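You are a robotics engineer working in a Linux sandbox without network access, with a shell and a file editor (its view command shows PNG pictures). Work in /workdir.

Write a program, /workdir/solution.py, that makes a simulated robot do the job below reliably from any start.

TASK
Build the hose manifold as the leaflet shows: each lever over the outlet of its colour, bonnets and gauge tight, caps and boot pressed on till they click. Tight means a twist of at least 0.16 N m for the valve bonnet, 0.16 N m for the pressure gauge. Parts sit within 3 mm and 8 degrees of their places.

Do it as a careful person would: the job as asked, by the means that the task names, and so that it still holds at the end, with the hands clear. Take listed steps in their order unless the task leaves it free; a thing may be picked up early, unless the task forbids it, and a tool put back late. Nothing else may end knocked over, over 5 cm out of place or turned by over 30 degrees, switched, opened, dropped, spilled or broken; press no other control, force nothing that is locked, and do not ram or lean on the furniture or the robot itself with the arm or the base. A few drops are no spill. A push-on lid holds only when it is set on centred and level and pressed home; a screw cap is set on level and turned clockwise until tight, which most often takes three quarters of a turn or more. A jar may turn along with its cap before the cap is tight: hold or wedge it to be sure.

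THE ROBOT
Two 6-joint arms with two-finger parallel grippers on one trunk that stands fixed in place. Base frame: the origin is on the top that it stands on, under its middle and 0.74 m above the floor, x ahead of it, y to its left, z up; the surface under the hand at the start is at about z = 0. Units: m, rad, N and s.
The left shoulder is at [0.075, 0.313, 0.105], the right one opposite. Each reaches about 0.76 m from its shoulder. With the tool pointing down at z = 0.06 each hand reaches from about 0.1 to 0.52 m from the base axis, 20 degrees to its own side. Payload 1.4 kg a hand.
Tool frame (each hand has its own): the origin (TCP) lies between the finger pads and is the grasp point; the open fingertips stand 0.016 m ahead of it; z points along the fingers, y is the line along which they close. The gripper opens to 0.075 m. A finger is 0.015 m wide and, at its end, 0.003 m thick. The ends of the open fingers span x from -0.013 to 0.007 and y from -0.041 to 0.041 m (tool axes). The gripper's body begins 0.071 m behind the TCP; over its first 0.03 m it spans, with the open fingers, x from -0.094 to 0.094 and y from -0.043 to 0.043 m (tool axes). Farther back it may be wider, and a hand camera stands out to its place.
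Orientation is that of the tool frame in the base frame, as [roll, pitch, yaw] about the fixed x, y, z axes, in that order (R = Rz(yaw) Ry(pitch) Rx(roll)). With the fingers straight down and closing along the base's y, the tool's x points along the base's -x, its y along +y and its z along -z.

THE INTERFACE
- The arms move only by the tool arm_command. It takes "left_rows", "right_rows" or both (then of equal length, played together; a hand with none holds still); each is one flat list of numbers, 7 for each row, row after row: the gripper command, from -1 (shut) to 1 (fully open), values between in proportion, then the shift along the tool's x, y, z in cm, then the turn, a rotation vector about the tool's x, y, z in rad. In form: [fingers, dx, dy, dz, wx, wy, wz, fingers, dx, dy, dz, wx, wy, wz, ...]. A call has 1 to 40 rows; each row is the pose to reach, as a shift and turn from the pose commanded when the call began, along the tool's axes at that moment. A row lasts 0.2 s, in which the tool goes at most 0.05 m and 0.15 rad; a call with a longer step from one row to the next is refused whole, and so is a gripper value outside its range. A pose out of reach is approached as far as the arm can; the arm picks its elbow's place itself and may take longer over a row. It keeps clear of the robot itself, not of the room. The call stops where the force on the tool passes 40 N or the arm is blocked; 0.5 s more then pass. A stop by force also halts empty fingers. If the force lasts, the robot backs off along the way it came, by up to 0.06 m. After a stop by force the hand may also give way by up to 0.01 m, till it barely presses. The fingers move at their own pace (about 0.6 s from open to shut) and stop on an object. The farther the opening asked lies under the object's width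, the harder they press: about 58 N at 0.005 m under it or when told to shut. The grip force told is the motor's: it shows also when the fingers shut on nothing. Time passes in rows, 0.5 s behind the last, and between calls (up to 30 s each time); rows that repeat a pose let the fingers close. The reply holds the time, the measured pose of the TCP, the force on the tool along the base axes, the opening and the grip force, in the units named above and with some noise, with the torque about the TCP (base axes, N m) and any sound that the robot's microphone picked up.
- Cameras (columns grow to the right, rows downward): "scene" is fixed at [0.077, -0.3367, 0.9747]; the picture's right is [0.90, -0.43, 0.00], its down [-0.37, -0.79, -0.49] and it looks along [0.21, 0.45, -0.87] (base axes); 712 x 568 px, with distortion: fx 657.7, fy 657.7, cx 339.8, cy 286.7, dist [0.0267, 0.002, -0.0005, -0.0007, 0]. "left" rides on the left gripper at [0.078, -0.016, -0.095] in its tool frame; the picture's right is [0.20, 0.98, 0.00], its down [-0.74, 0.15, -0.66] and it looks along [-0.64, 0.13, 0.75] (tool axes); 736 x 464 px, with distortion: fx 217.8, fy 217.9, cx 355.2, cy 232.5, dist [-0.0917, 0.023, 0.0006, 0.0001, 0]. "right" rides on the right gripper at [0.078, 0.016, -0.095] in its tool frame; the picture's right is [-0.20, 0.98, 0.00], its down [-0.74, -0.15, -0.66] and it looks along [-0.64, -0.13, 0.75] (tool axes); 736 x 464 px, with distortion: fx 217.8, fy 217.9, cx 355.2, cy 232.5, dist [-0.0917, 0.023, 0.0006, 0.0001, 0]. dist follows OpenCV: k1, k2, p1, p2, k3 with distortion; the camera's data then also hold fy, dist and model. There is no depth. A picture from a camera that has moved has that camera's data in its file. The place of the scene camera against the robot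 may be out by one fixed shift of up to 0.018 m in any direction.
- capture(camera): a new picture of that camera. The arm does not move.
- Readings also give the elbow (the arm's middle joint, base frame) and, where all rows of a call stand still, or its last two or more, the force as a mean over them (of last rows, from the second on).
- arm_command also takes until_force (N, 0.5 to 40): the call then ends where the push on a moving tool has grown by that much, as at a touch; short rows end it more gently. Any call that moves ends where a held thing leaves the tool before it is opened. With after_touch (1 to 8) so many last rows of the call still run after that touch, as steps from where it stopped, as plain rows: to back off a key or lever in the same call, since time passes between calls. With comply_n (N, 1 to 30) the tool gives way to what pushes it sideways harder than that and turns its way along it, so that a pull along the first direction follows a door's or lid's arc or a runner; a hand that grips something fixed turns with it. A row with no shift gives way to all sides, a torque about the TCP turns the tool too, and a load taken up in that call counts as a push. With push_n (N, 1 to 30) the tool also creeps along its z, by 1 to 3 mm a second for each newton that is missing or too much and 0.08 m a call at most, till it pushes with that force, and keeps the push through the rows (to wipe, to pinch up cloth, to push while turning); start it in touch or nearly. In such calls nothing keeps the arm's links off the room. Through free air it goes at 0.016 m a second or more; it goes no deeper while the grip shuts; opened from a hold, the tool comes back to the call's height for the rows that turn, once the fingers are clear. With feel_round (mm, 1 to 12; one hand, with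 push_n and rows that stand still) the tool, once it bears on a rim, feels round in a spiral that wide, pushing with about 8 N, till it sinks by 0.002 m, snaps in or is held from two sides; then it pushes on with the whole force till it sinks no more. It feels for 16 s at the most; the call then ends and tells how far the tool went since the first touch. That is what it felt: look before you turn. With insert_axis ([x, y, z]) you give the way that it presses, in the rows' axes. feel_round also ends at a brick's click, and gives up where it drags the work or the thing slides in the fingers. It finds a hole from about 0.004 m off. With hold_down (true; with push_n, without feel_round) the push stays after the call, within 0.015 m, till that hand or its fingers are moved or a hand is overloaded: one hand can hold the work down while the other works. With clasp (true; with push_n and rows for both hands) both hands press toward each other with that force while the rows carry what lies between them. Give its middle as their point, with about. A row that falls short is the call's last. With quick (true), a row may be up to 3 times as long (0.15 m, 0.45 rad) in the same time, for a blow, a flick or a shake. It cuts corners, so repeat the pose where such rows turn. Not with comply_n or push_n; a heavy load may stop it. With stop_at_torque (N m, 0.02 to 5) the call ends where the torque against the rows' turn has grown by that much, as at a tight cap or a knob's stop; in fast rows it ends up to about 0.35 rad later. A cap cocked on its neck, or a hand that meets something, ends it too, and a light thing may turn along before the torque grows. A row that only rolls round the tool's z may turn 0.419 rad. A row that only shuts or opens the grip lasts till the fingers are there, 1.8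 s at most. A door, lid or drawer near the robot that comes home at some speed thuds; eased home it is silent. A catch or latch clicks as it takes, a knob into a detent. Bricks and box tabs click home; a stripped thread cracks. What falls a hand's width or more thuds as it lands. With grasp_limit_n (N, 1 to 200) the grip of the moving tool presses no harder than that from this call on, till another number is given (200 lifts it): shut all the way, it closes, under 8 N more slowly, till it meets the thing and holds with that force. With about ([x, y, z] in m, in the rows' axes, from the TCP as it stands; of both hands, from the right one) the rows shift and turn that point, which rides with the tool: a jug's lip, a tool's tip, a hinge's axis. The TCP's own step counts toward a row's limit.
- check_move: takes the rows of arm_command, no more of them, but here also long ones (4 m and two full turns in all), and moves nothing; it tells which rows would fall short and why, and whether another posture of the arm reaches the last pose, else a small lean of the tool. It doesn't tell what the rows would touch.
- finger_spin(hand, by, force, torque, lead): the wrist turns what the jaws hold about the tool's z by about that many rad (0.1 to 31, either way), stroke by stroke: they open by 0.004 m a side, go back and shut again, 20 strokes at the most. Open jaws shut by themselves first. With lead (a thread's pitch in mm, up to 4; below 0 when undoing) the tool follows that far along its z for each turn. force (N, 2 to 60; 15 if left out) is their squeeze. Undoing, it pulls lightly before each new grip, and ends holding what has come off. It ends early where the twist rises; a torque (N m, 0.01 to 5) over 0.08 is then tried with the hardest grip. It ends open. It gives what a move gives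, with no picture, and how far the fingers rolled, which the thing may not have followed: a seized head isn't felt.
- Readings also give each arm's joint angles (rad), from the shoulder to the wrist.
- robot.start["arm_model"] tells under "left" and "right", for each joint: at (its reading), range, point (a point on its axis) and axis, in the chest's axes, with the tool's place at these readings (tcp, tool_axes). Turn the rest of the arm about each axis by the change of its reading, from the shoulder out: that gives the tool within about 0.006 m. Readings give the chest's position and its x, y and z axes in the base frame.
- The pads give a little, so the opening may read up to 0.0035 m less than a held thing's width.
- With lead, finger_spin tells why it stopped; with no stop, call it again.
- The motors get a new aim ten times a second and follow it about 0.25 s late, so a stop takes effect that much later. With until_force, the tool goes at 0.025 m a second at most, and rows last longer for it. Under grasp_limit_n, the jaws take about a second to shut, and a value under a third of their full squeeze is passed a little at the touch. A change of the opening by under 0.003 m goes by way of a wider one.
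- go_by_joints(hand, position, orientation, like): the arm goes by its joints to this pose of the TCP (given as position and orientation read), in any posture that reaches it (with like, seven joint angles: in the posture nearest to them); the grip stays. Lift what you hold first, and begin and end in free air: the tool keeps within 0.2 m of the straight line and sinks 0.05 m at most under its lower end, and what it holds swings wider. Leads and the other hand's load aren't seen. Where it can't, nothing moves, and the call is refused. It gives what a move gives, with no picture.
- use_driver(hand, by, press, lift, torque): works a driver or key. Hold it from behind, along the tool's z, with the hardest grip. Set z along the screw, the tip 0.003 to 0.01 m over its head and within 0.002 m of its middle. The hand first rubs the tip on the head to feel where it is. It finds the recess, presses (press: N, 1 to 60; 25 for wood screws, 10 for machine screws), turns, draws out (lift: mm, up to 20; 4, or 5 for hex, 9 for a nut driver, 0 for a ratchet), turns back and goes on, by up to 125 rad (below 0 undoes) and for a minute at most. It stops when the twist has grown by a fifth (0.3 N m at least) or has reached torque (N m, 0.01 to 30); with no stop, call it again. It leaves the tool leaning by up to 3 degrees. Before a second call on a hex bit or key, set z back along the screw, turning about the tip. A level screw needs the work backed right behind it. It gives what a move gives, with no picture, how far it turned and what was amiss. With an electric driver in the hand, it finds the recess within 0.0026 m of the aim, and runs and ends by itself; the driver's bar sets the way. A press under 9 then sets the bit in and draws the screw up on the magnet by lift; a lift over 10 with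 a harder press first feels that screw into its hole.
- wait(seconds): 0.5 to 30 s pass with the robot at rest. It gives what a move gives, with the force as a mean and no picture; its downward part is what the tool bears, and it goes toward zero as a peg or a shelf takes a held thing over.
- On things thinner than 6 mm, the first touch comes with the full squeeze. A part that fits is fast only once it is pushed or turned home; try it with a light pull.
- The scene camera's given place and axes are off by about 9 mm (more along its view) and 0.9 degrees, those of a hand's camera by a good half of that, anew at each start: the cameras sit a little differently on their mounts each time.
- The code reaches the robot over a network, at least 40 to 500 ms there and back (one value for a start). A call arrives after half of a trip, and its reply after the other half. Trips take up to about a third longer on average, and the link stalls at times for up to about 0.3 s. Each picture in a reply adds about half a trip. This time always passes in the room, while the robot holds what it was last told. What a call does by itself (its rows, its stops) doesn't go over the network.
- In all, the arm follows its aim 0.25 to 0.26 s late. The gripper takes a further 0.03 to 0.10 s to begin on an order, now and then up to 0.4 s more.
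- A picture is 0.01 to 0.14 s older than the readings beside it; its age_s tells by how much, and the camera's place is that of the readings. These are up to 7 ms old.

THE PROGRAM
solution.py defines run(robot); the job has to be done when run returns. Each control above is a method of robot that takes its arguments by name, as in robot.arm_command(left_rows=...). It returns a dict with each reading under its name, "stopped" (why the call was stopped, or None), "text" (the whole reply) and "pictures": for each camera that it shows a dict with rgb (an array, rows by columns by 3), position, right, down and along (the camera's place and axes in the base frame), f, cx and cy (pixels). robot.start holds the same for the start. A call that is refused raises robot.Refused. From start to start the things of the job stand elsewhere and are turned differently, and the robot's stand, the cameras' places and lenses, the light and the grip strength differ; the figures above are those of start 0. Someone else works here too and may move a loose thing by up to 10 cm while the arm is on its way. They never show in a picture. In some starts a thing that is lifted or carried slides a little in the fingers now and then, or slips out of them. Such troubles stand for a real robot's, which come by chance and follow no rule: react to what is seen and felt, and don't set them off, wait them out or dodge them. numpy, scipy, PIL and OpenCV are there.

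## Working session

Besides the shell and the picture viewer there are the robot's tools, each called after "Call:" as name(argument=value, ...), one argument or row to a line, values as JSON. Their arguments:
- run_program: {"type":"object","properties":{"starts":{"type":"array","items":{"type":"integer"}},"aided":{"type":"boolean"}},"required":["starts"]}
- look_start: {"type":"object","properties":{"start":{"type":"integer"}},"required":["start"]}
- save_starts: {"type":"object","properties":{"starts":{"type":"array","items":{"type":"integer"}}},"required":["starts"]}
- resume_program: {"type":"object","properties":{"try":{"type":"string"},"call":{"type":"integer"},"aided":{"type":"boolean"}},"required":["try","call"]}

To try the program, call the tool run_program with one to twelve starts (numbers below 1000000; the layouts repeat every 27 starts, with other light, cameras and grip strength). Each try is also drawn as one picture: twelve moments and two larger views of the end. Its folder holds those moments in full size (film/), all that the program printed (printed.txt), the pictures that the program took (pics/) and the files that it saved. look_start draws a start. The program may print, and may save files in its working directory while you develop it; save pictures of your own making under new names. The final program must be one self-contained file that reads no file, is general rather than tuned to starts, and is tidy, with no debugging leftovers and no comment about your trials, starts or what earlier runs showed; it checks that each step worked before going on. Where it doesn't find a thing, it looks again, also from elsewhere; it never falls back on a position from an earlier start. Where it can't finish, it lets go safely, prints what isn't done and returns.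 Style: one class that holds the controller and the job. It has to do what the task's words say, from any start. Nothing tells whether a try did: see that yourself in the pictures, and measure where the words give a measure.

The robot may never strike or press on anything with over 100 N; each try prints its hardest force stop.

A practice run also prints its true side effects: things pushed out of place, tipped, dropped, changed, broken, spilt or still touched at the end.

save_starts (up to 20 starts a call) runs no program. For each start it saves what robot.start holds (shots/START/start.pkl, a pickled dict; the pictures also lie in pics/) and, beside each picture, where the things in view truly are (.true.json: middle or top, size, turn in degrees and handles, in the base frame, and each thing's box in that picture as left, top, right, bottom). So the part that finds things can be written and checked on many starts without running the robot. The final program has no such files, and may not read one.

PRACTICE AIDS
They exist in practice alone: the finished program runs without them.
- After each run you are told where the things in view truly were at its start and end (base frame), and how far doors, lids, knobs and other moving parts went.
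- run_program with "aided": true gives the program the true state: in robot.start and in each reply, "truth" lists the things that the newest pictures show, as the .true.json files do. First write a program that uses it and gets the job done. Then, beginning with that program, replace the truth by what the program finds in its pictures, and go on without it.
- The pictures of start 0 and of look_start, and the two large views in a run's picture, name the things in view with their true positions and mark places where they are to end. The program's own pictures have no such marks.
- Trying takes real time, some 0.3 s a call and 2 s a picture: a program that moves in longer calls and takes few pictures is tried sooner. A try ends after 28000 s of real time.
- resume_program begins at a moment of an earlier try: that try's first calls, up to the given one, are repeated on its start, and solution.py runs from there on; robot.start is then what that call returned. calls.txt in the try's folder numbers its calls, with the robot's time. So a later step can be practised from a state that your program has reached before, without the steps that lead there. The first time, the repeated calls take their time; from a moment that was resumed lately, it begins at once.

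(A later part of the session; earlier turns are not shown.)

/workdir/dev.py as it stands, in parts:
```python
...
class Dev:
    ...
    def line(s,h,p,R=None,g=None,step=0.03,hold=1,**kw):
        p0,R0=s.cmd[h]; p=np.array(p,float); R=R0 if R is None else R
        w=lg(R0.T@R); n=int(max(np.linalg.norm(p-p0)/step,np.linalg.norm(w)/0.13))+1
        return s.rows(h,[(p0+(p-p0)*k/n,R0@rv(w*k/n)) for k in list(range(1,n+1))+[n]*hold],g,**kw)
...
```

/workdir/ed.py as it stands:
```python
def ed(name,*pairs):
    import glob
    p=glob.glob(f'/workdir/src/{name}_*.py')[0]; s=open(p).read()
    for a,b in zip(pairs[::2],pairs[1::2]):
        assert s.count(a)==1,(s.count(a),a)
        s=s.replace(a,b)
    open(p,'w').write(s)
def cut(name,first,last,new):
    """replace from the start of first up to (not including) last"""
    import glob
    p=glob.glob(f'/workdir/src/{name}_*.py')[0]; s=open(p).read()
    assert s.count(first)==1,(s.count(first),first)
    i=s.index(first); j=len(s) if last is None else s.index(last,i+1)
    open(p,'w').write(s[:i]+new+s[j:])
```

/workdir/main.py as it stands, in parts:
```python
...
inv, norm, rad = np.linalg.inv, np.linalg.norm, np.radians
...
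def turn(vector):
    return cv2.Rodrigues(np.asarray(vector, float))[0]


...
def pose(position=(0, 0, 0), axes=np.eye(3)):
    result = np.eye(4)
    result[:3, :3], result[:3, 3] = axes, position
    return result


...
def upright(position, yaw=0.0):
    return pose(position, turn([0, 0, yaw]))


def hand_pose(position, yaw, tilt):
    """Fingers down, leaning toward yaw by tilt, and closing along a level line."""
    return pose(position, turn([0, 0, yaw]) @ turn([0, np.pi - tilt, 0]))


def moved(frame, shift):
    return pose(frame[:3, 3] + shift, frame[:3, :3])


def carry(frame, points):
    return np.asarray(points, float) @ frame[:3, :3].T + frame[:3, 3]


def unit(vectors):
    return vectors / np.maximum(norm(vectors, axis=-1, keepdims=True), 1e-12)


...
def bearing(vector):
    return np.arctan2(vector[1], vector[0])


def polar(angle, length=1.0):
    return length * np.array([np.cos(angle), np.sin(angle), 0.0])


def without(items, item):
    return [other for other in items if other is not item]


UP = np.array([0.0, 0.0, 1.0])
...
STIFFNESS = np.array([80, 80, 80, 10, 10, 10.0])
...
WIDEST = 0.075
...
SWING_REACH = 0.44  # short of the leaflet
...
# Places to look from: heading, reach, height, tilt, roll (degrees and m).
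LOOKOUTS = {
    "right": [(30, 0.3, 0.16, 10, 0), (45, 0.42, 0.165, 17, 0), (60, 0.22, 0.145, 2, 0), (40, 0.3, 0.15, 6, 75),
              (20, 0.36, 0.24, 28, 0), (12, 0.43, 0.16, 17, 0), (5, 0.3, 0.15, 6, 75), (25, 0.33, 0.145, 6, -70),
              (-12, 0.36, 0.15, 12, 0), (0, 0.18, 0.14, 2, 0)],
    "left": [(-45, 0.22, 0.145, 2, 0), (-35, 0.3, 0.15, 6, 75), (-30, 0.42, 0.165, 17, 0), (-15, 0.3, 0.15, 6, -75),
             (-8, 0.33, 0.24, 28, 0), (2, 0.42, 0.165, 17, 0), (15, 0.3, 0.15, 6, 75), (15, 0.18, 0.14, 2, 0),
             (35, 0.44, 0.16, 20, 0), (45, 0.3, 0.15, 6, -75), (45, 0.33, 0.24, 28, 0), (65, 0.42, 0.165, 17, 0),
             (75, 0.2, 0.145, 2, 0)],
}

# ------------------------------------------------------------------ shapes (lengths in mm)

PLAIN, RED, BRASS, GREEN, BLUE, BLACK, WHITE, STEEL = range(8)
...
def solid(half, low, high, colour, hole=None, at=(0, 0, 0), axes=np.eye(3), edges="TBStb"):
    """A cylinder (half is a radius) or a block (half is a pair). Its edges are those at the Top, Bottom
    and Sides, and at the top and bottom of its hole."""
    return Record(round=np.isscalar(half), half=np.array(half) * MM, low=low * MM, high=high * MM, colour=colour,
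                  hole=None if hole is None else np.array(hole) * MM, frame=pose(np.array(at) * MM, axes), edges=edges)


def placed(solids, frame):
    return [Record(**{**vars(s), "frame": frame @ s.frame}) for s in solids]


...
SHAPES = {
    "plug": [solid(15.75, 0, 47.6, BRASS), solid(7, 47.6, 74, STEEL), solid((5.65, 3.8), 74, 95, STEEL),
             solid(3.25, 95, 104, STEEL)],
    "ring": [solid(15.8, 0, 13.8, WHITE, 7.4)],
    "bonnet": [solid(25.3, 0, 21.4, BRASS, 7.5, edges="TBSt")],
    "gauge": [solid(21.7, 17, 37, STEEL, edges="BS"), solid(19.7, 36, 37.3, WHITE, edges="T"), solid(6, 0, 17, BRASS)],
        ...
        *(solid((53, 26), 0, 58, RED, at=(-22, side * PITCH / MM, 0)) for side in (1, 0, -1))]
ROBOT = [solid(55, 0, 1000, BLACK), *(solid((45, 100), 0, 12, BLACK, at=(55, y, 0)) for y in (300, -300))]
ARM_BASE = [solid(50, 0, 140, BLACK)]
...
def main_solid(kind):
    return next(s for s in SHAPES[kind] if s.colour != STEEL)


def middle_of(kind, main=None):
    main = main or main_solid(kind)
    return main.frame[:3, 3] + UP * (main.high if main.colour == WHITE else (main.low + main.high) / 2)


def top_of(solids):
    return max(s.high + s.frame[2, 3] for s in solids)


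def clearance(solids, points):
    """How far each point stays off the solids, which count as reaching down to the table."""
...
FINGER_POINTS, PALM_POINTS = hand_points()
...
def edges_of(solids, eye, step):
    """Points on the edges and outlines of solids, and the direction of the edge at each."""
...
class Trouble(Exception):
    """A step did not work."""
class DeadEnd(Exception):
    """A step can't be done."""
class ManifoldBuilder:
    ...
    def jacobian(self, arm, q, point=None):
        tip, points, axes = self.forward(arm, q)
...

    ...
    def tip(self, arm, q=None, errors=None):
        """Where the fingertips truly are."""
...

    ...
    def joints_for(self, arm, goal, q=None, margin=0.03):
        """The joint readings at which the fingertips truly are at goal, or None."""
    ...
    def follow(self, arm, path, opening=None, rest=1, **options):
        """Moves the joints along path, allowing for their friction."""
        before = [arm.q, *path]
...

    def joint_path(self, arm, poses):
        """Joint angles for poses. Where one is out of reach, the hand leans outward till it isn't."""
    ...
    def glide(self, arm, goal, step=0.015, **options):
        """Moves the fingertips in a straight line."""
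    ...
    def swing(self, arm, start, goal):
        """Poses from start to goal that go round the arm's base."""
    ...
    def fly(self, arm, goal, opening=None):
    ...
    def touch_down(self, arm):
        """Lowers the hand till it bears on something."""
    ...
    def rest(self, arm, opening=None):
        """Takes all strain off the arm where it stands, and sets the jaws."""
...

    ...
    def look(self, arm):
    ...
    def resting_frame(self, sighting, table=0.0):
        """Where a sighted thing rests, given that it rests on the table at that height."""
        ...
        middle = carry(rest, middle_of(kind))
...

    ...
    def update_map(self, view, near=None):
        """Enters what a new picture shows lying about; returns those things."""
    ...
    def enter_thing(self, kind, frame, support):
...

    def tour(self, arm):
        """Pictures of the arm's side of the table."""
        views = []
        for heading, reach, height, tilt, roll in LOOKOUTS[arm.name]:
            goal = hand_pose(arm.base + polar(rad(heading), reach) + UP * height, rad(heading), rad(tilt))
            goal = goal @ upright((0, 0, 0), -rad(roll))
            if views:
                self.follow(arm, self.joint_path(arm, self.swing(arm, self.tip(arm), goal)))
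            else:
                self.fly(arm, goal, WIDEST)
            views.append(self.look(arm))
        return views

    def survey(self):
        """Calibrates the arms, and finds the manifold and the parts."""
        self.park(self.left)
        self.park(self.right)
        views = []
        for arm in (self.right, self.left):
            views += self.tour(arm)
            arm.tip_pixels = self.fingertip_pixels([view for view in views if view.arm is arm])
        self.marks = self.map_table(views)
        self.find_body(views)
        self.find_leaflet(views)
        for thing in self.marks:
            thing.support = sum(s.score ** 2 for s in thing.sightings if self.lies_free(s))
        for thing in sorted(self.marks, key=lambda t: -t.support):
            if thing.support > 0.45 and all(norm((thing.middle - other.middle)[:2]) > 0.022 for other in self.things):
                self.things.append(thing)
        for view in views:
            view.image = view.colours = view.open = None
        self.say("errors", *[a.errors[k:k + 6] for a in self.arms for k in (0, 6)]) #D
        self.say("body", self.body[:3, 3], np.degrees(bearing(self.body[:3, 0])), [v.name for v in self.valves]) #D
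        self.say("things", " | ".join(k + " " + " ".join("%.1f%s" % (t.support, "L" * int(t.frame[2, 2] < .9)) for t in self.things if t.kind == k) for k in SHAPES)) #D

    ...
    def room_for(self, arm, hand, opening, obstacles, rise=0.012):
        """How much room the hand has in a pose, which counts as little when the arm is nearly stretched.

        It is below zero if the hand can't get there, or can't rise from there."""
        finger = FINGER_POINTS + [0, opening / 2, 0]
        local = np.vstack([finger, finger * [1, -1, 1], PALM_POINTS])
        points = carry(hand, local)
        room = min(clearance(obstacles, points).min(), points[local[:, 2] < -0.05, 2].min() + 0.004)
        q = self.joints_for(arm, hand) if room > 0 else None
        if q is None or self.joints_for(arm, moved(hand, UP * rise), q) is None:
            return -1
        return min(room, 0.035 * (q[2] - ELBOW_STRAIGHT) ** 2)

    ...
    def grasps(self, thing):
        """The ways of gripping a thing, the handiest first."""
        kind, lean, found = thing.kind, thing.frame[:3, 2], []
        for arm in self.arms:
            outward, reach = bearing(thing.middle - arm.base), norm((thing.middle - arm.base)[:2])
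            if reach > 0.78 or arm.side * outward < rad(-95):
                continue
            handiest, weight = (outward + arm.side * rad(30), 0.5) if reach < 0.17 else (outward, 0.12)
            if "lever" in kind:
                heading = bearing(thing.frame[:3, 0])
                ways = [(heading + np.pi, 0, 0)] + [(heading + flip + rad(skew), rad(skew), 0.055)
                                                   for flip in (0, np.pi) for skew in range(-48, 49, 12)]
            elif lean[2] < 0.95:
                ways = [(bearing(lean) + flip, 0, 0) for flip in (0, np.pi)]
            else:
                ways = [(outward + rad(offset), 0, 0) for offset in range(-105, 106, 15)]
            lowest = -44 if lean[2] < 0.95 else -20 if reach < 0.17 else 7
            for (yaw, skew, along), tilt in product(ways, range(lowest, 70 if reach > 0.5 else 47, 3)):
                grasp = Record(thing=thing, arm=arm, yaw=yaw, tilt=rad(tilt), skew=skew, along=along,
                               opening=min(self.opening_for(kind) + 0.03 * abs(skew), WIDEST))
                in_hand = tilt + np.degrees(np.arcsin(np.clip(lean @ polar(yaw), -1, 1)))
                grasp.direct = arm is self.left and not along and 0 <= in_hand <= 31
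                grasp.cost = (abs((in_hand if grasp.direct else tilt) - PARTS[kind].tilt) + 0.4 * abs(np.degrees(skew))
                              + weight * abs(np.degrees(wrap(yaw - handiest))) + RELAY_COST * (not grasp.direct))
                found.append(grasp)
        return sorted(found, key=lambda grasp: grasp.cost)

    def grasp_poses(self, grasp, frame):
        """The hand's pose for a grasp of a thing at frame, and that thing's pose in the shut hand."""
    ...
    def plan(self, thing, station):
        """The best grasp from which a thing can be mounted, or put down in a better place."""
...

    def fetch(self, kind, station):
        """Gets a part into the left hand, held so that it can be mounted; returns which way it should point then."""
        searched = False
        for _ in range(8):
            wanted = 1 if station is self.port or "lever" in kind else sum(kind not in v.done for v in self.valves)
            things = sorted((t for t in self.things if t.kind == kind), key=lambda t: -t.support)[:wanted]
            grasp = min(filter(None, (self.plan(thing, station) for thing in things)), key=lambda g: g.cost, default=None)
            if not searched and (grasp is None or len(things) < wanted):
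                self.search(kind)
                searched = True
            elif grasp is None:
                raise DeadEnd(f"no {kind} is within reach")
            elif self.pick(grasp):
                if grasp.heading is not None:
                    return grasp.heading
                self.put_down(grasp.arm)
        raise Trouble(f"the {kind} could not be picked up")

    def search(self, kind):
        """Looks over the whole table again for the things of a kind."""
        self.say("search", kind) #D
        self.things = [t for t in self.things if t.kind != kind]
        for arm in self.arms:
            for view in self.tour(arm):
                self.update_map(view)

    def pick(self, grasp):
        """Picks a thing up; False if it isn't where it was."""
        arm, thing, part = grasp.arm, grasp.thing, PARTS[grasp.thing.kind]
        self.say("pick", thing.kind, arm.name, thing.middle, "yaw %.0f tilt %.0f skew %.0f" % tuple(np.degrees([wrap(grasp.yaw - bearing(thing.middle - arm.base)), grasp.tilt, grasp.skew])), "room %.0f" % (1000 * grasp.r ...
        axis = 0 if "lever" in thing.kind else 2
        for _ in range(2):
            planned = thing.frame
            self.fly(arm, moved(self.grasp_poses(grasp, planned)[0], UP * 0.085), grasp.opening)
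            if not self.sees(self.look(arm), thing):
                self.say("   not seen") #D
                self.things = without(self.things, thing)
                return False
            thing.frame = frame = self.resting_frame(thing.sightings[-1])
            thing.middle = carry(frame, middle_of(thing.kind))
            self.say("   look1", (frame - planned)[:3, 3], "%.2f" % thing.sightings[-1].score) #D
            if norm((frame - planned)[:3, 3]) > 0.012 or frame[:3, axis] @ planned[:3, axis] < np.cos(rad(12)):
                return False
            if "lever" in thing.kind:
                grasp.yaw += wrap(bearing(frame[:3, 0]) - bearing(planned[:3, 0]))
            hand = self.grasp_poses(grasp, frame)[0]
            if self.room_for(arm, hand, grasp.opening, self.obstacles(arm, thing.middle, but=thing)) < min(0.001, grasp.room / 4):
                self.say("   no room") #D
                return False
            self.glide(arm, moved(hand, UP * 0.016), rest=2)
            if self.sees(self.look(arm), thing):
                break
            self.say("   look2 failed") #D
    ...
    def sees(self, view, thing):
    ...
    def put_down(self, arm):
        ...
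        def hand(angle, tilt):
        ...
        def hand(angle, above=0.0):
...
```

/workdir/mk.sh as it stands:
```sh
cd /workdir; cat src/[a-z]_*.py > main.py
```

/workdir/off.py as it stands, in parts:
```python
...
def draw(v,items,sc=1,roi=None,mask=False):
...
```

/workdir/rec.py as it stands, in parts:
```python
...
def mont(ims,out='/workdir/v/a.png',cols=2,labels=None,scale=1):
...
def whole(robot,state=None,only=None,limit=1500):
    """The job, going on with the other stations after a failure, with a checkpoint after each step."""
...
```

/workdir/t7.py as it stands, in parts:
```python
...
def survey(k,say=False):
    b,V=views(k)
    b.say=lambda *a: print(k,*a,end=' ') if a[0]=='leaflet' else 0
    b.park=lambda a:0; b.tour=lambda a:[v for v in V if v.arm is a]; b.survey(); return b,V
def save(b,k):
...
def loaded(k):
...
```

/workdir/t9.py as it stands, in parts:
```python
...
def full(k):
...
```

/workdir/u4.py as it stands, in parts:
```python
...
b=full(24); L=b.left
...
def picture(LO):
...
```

```bash
cd /workdir; export OMP_NUM_THREADS=1 OPENBLAS_NUM_THREADS=1; python - <<'E'
from ed import *
cut('a','LOOKOUTS = {',None,'''LOOKOUTS = {
    "right": [(30, 0.3, 0.16, 10, 0), (45, 0.42, 0.165, 17, 0), (66, 0.31, 0.15, 6, -75), (60, 0.22, 0.145, 2, 0),
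              (40, 0.3, 0.15, 6, 75), (20, 0.36, 0.24, 28, 0), (12, 0.43, 0.16, 17, 0), (5, 0.3, 0.15, 6, 75),
              (25, 0.33, 0.145, 6, -70), (-12, 0.36, 0.15, 12, 0), (-15, 0.22, 0.145, 2, 0), (15, 0.18, 0.14, 2, 0)],
    "left": [(-45, 0.22, 0.145, 2, 0), (-35, 0.3, 0.15, 6, 75), (-30, 0.42, 0.165, 17, 0), (-15, 0.3, 0.15, 6, -75),
             (-8, 0.33, 0.24, 28, 0), (2, 0.42, 0.165, 17, 0), (15, 0.3, 0.15, 6, 75), (30, 0.42, 0.165, 17, 75),
             (35, 0.44, 0.16, 20, 0), (18, 0.42, 0.165, 17, -75), (45, 0.54, 0.165, 33, -75), (45, 0.3, 0.15, 6, -75),
             (45, 0.19, 0.145, 2, -75), (15, 0.18, 0.14, 2, 0), (45, 0.33, 0.24, 28, 0), (65, 0.42, 0.165, 17, 0),
             (75, 0.2, 0.145, 2, 0)],
}
''')
ed('b','''ROBOT = [solid(55, 0, 1000, BLACK), *(solid((45, 100), 0, 12, BLACK, at=(55, y, 0)) for y in (300, -300))]''',
'''ROBOT = [solid(53, 0, 58, BLACK), solid(38, 58, 110, BLACK), solid(20, 110, 1000, BLACK),
         *(solid((45, 100), 0, 12, BLACK, at=(55, y, 0)) for y in (300, -300))]''')
ed('e','arm.side * outward < rad(-95)','arm.side * outward < rad(-125)')
E
sh mk.sh; python - <<'E'
from u4 import *
for a in b.arms:
    for l in LOOKOUTS[a.name]:
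        h,r,z,t,ro=l; goal = hand_pose(a.base + polar(rad(h), r) + UP * z, rad(h), rad(t))@ upright((0, 0, 0), -rad(ro))
        c=clearance(ROBOT[:3]+placed(ARM_BASE,pose(a.base)),carry(goal,PALM_POINTS)).min()
        if c<0.06: print(a.name,l,'%.3f'%c)
mont([picture(LOOKOUTS)],cols=1)
E
python u1.py 20 21
```

```text
[]
[(1.2, 7.0, 0.71, 0.66), (1.2, 12.0, 0.05, 0.13), (1.2, 20.0, 0.02, 0.07), (1.2, 21.0, 0.03, -0.13), (1.3, 7.0, 0.7, 0.66), (1.4, 23.0, 0.68, -0.0), (1.4, 23.0, 0.69, 0.02), (1.7, 6.0, 0.68, 0.58), (1.8, 22.0, 0.67, 0.66), (1.8, 23.0, 0.51, 0.77), (1.8, 23.0, 0.52, 0.77), (2.0, 4.0, 0.46, 0.8), (2.0, 7.0, 0.56, 0.75), (2.0, 22.0, 0.66, 0.65), (2.1, 4.0, 0.36, 0.79), (2.1, 25.0, 0.12, 0.09), (2.1, 25.0, 0.12, 0.1), (2.2, 7.0, 0.64, -0.1), (2.2, 7.0, 0.65, -0.02), (2.2, 26.0, 0.6, 0.62), (2.3, 1.0, 0.65, 0.55), (2.3, 4.0, 0.37, 0.78), (2.4, 0.0, 0.17, 0.57), (2.4, 0.0, 0.18, 0.57)]
20 7s/3 boot:N coll:N gree:L blue:R yell:R
21 11s/3 ring:N bonn:N coll:R coll:RN blue:L yell:R gree:R cap:R cap:R
```

```bash
cd /workdir; export OMP_NUM_THREADS=1 OPENBLAS_NUM_THREADS=1; python - <<'E'
from ed import *
cut('e','    def tour(self, arm):','    def survey(self):','''    def tour(self, arm, aside=0):
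        """Takes pictures of the arm's side of the table, from lookouts that are turned aside by some degrees."""
        for index, (heading, reach, height, tilt, roll) in enumerate(LOOKOUTS[arm.name]):
            heading = rad(heading + arm.side * aside)
            goal = hand_pose(arm.base + polar(heading, reach) + UP * height, heading, rad(tilt), rad(roll + aside))
            if index:
                self.follow(arm, self.joint_path(arm, self.swing(arm, self.tip(arm), goal)))
            else:
                self.fly(arm, goal, WIDEST)
            yield self.look(arm)

''')
ed('a','''def hand_pose(position, yaw, tilt):
    """Fingers down, leaning toward yaw by tilt, and closing along a level line."""
    return pose(position, turn([0, 0, yaw]) @ turn([0, np.pi - tilt, 0]))''','''def hand_pose(position, yaw, tilt, roll=0.0):
    """Fingers down and leaning toward yaw by tilt; without roll they close along a level line."""
    return pose(position, turn([0, 0, yaw]) @ turn([0, np.pi - tilt, 0]) @ turn([0, 0, -roll]))''')
cut('e','    def fetch(self, kind, station):','    def pick(self, grasp):','''    def fetch(self, kind, station):
        """Gets a part into the left hand, held so that it can be mounted; returns which way it should point then."""
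        asides = [9, 18]
        for _ in range(12):
            wanted = 1 if station is self.port or "lever" in kind else sum(kind not in v.done for v in self.valves)
            things = sorted((t for t in self.things if t.kind == kind), key=lambda t: -t.support)[:wanted]
            grasp = min(filter(None, (self.plan(thing, station) for thing in things)), key=lambda g: g.cost, default=None)
            if (grasp is None or grasp.room < 0.0025) and any(self.drag(thing) for thing in things):
                continue
            if grasp is None and not asides:
                raise DeadEnd(f"no {kind} is within reach")
            if grasp is None:
                self.search(kind, asides.pop(0))
            elif self.pick(grasp):
                if grasp.heading is not None:
                    return grasp.heading
                self.put_down(grasp.arm)
        raise Trouble(f"the {kind} could not be picked up")

    def search(self, kind, aside):
        """Looks over the table again, from other places, till a thing of a kind is well seen."""
        self.say("search", kind) #D
        self.things = [t for t in self.things if t.kind != kind]
        for arm in sorted(self.arms, key=lambda arm: arm.parked):
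            for view in self.tour(arm, aside):
                if any(t.kind == kind and t.support > 1.2 for t in self.update_map(view)):
                    return

    def find_below(self, arm, thing, hand, opening):
        """Looks at a thing from over the hand's pose at it; whether it still lies there."""
        planned, axis = thing.frame, 0 if "lever" in thing.kind else 2
        self.fly(arm, moved(hand, UP * 0.085), opening)
        if not self.sees(self.look(arm), thing):
            self.say("   not seen") #D
            self.things = without(self.things, thing)
            return False
        thing.frame = self.resting_frame(thing.sightings[-1])
        thing.middle = carry(thing.frame, middle_of(thing.kind))
        self.say("   look1", (thing.frame - planned)[:3, 3], "%.2f" % thing.sightings[-1].score) #D
        return norm((thing.frame - planned)[:3, 3]) < 0.012 and thing.frame[:3, axis] @ planned[:3, axis] > np.cos(rad(12))

    def drag(self, thing):
        """Draws a far, flat thing nearer with the shut fingertips on its top; False if that can't be tried.

        The hand lies on its side for this, which lets it reach farther."""
        arm, solids = min(self.arms, key=lambda arm: norm(thing.middle - arm.base)), SHAPES[thing.kind]
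        if top_of(solids) > 0.03 or norm(thing.middle - arm.base) < 0.55:
            return False
        outward, obstacles = bearing(thing.middle - arm.base), self.obstacles(arm, thing.middle, but=thing)
        rim = edges_of(placed(solids, thing.frame), thing.middle + UP, 0.01)[0]

        def hands(shift, tilt, roll):
            top = thing.middle * [1, 1, 0] + UP * (main_solid(thing.kind).high + 0.003)
            return [hand_pose(top + shift * share, outward, tilt, roll) for share in np.linspace(0, 1, 10)]

        def merit(way):
            room = min(self.room_for(arm, hand, 0, obstacles) for hand in hands(*way)[::3])
            return min(room, 0.006) + 0.05 * (way[0] @ polar(outward + np.pi) - 0.01 * way[1]) if room > 0.002 else -1

        shifts = [polar(outward + rad(aside), -length) for aside in range(-60, 61, 20) for length in (0.05, 0.09)]
        shifts = [shift for shift in shifts if all(clearance(obstacles, rim + shift * share).min() > 0.012 for share in (0.5, 1))]
        way = max(product(shifts, rad(np.arange(40, 65, 4)), rad([90, -90])), key=merit, default=None)
        if way is None or merit(way) < 0:
            return False
        self.say("drag", thing.kind, arm.name, thing.middle, way[0], np.degrees(way[1]), np.degrees(way[2])) #D
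        if self.find_below(arm, thing, hands(*way)[0], 0.04):
            self.glide(arm, moved(hands(*way)[0], UP * 0.012), opening=0, rest=2)
            self.touch_down(arm)
            path = self.joint_path(arm, hands(*way))
            self.follow(arm, [q - 7 * self.jacobian(arm, q)[2] / STIFFNESS for q in [arm.q] * 2 + path])
            self.say("   dragged to", self.tip(arm)[:3, 3], self.reply[arm.name + "_wrist_force"]) #D
            self.rest(arm)
            self.glide(arm, moved(self.tip(arm), UP * 0.05))
            self.things = without(self.things, thing)
            self.enter_thing(thing.kind, moved(thing.frame, way[0]), 10)
        return True

''')
cut('e','        axis = 0 if "lever" in thing.kind else 2\n        for _ in range(2):','            if "lever" in thing.kind:\n                grasp.yaw','''        for _ in range(2):
            planned = thing.frame
            if not self.find_below(arm, thing, self.grasp_poses(grasp, planned)[0], grasp.opening):
                return False
            frame = thing.frame
''')
E
sed -i 's/b.tour=lambda a:\[/b.tour=lambda a,s=0:[/' t7.py; sh mk.sh; python - <<'E'
from t7 import *
for k,kind in ((22,'bonnet'),(23,'yellow lever'),(7,'bonnet'),(15,'bonnet'),(6,'ring')):
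    b=loaded(k); b.say=lambda *a: print(k,*a); b.find_below=lambda *a: False; t0=time.time()
    t=max((t for t in b.things if t.kind==kind),key=lambda t:t.middle[0])
    b.things=[o for o in b.things if o is t or o.kind not in('plug','ring')]
    print(b.drag(t),'%.1f'%(time.time()-t0))
E
```

```text
22 drag bonnet left [0.6669 0.6585 0.0107] [-0.0775 -0.0458 -0.    ] 52.0 90.0
True 2.2
False 0.4
7 drag bonnet left [0.7118 0.6584 0.0107] [-0.0789 -0.0434 -0.    ] 59.99999999999999 90.0
True 2.6
15 drag bonnet left [0.6199 0.6468 0.0107] [-0.0765 -0.0474 -0.    ] 52.0 90.0
True 1.3
6 drag ring left [0.629  0.6459 0.0138] [-0.0769 -0.0468 -0.    ] 40.0 90.0
True 1.9
```

```bash
cd /workdir; export OMP_NUM_THREADS=1 OPENBLAS_NUM_THREADS=1; python - <<'E'
from ed import *
ed('e','''        q = self.joints_for(arm, hand) if room > 0 else None
''','''        outward = (hand[:3, 3] - arm.base) * [1, 1, 0]
        for back in np.arange(0, norm(outward) - SWING_REACH, 0.05):
            room = min(room, clearance(self.leaflet, points + UP * 0.1 - unit(outward) * back).min())
        q = self.joints_for(arm, hand) if room > 0 else None
''')
cut('e','    def drag(self, thing):','        if self.find_below(arm, thing, hands','''    def drag(self, thing, arm):
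        """Draws a far, flat thing nearer with the shut fingertips on its top; False if that can't be tried.

        The hand lies on its side for this, which lets it reach farther."""
        solids = SHAPES[thing.kind]
        if top_of(solids) > 0.03 or not 0.55 < norm(thing.middle - arm.base) < 0.8:
            return False
        outward, obstacles = bearing(thing.middle - arm.base), self.obstacles(arm, thing.middle, but=thing)
        rim = edges_of(placed(solids, thing.frame), thing.middle + UP, 0.01)[0]

        def hands(shift, tilt, roll):
            top = thing.middle * [1, 1, 0] + UP * (main_solid(thing.kind).high + 0.003)
            return [hand_pose(top + shift * share, outward, tilt, roll) for share in np.linspace(0, 1, 10)]

        def merit(way):
            room = min(self.room_for(arm, hand, 0, obstacles) for hand in hands(*way)[::3])
            return min(room, 0.006) + 0.05 * (way[0] @ polar(outward + np.pi) - 0.01 * way[1]) if room > 0.002 else -1

        shifts = [polar(outward + rad(aside), -length) for aside in range(-60, 61, 20) for length in (0.05, 0.09)]
        shifts = [shift for shift in shifts if all(clearance(obstacles, rim + shift * share).min() > 0.012 for share in (0.5, 1))]
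        way = max(product(shifts, rad(np.arange(40, 65, 4)), rad([90, -90])), key=merit, default=None)
        if way is None or merit(way) < 0:
            return False
        self.say("drag", thing.kind, arm.name, thing.middle, way[0], np.degrees(way[1]), np.degrees(way[2])) #D
''')
ed('e','any(self.drag(thing) for thing in things)','any(self.drag(*way) for way in product(things, self.arms))')
E
sh mk.sh; python - <<'E'
from t7 import *
for k,kind in ((22,'bonnet'),(23,'yellow lever'),(7,'bonnet'),(15,'bonnet'),(6,'ring')):
    b=loaded(k); b.say=lambda *a: print(k,*a); b.find_below=lambda *a: False; t0=time.time()
    t=max((t for t in b.things if t.kind==kind),key=lambda t:t.middle[0]); print(b.leaflet[0].frame[:3,3])
    b.things=[o for o in b.things if o is t or o.kind not in('plug','ring')]
    print([b.drag(t,a) for a in b.arms],'%.1f'%(time.time()-t0))
E
python - <<'E'
from t9 import *
ims=[]
for k,i in ((23,5),(23,14),(15,20),(22,20)):
    b=full(k); v=b.shots[min(i,len(b.shots)-1)]; ims.append(draw(v,[(b.leaflet,np.eye(4))]+[(SHAPES[t.kind],t.frame) for t in b.things if t.middle[0]>0.58]))
mont(ims)
E
```

```text
[ 0.7153  0.2123 -0.034 ]
22 drag bonnet left [0.6669 0.6585 0.0107] [-0.0775 -0.0458 -0.    ] 52.0 90.0
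[True, False] 2.6
[ 0.7026  0.3147 -0.034 ]
23 drag yellow lever right [0.6918 0.0204 0.0075] [-0.0803 -0.0407 -0.    ] 52.0 90.0
[False, True] 3.0
[ 0.7137  0.2511 -0.034 ]
7 drag bonnet left [0.7118 0.6584 0.0107] [-0.0789 -0.0434 -0.    ] 59.99999999999999 90.0
[True, False] 2.9
[ 0.6968  0.3724 -0.034 ]
15 drag bonnet left [0.6199 0.6468 0.0107] [-0.0765 -0.0474 -0.    ] 52.0 90.0
[True, False] 1.2
[ 0.7063  0.262  -0.034 ]
6 drag ring left [0.629  0.6459 0.0138] [-0.0769 -0.0468 -0.    ] 40.0 90.0
[True, False] 2.2
```

View /workdir/v/a.png

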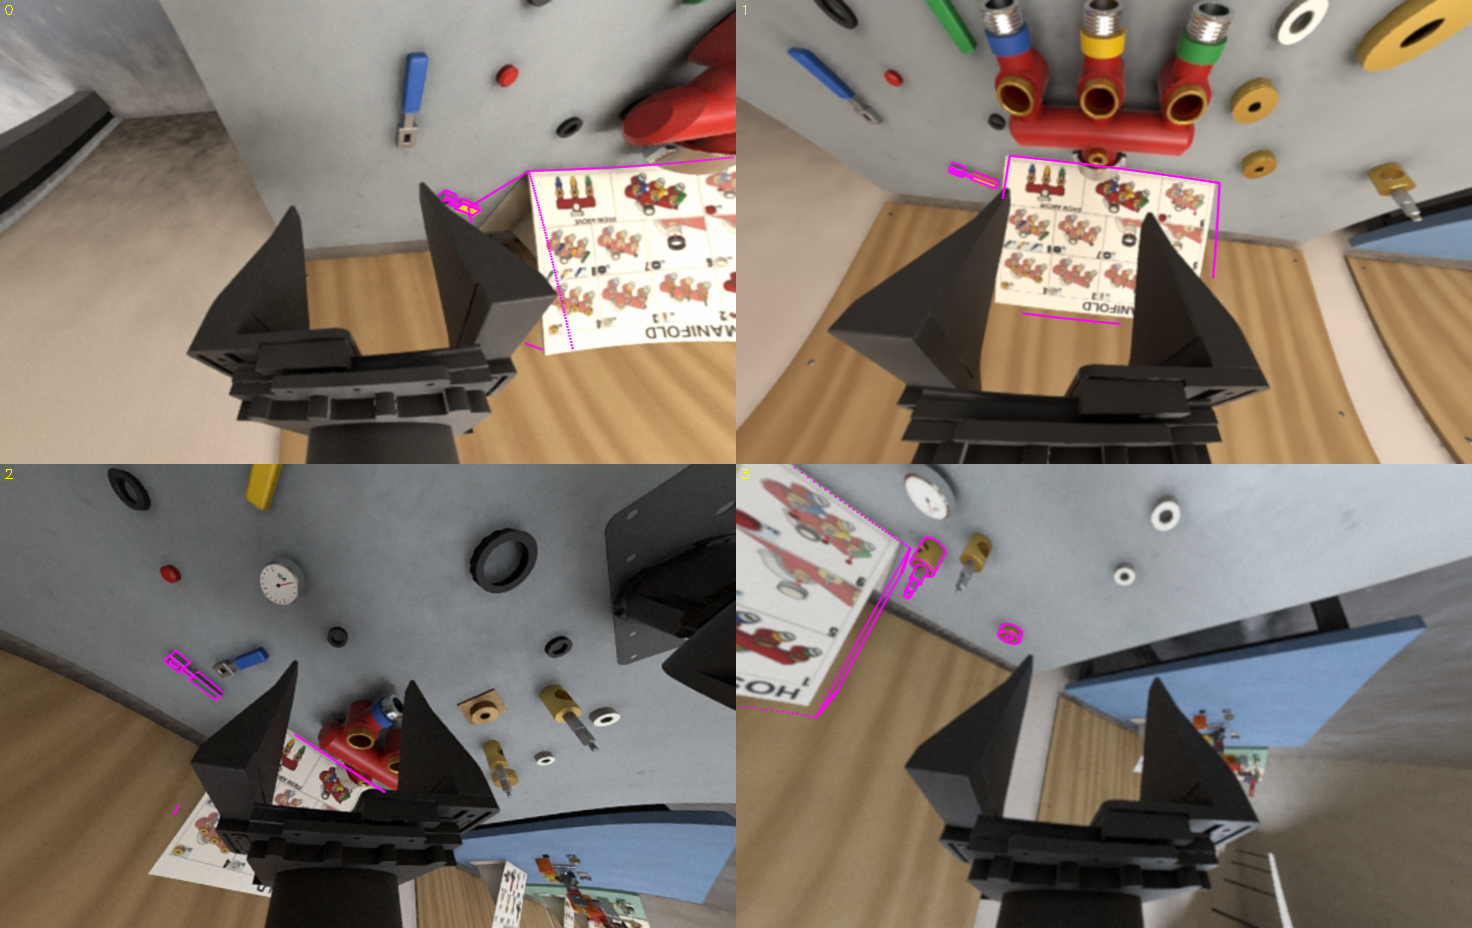

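```bash
cd /workdir; cat >> rec.py <<'E'
def hardest(robot,port=True,valve=True):
    """one valve and the port, with the worst placed parts"""
    import main
    B=main.ManifoldBuilder; plan=B.plan; drag=B.drag
    def hard(b,t):
        r=min(np.linalg.norm((t.middle-a.base)[:2]) for a in b.arms); return max((r-0.4)/0.28,(0.25-r)/0.16,(0.2-np.linalg.norm(t.middle[:2]))/0.1)
    def ok(b,t):
        T=[o for o in b.things if o.kind==t.kind and o.support>0.7] or [t]
        if any(o.support>=10 and len(o.sightings)<3 for o in T): return t.support>=10 and len(t.sightings)<3
        return t is max(T,key=lambda o:hard(b,o))
    B.plan=lambda b,t,st: plan(b,t,st) if ok(b,t) else None
    B.drag=lambda b,t,a: ok(b,t) and drag(b,t,a)
    steps=B.steps
    def some(b):
        c=max((t for t in b.things if 'lever' in t.kind),key=lambda t:hard(b,t)).kind.split()[0]
        return [(k,s) for k,s in steps(b) if s.name==c and valve or s.name=='port' and port]
    B.steps=some; whole(robot)
E
cat > solution.py <<'E'
import sys; sys.path.insert(0,'/workdir')
from main import *
import rec
def run(robot): rec.hardest(robot)
E
sh mk.sh; (while true; do free -m | awk '/Mem/{print $3}'; sleep 20; done > v/mem.txt 2>&1 &) 
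```

```text
(no output)
```

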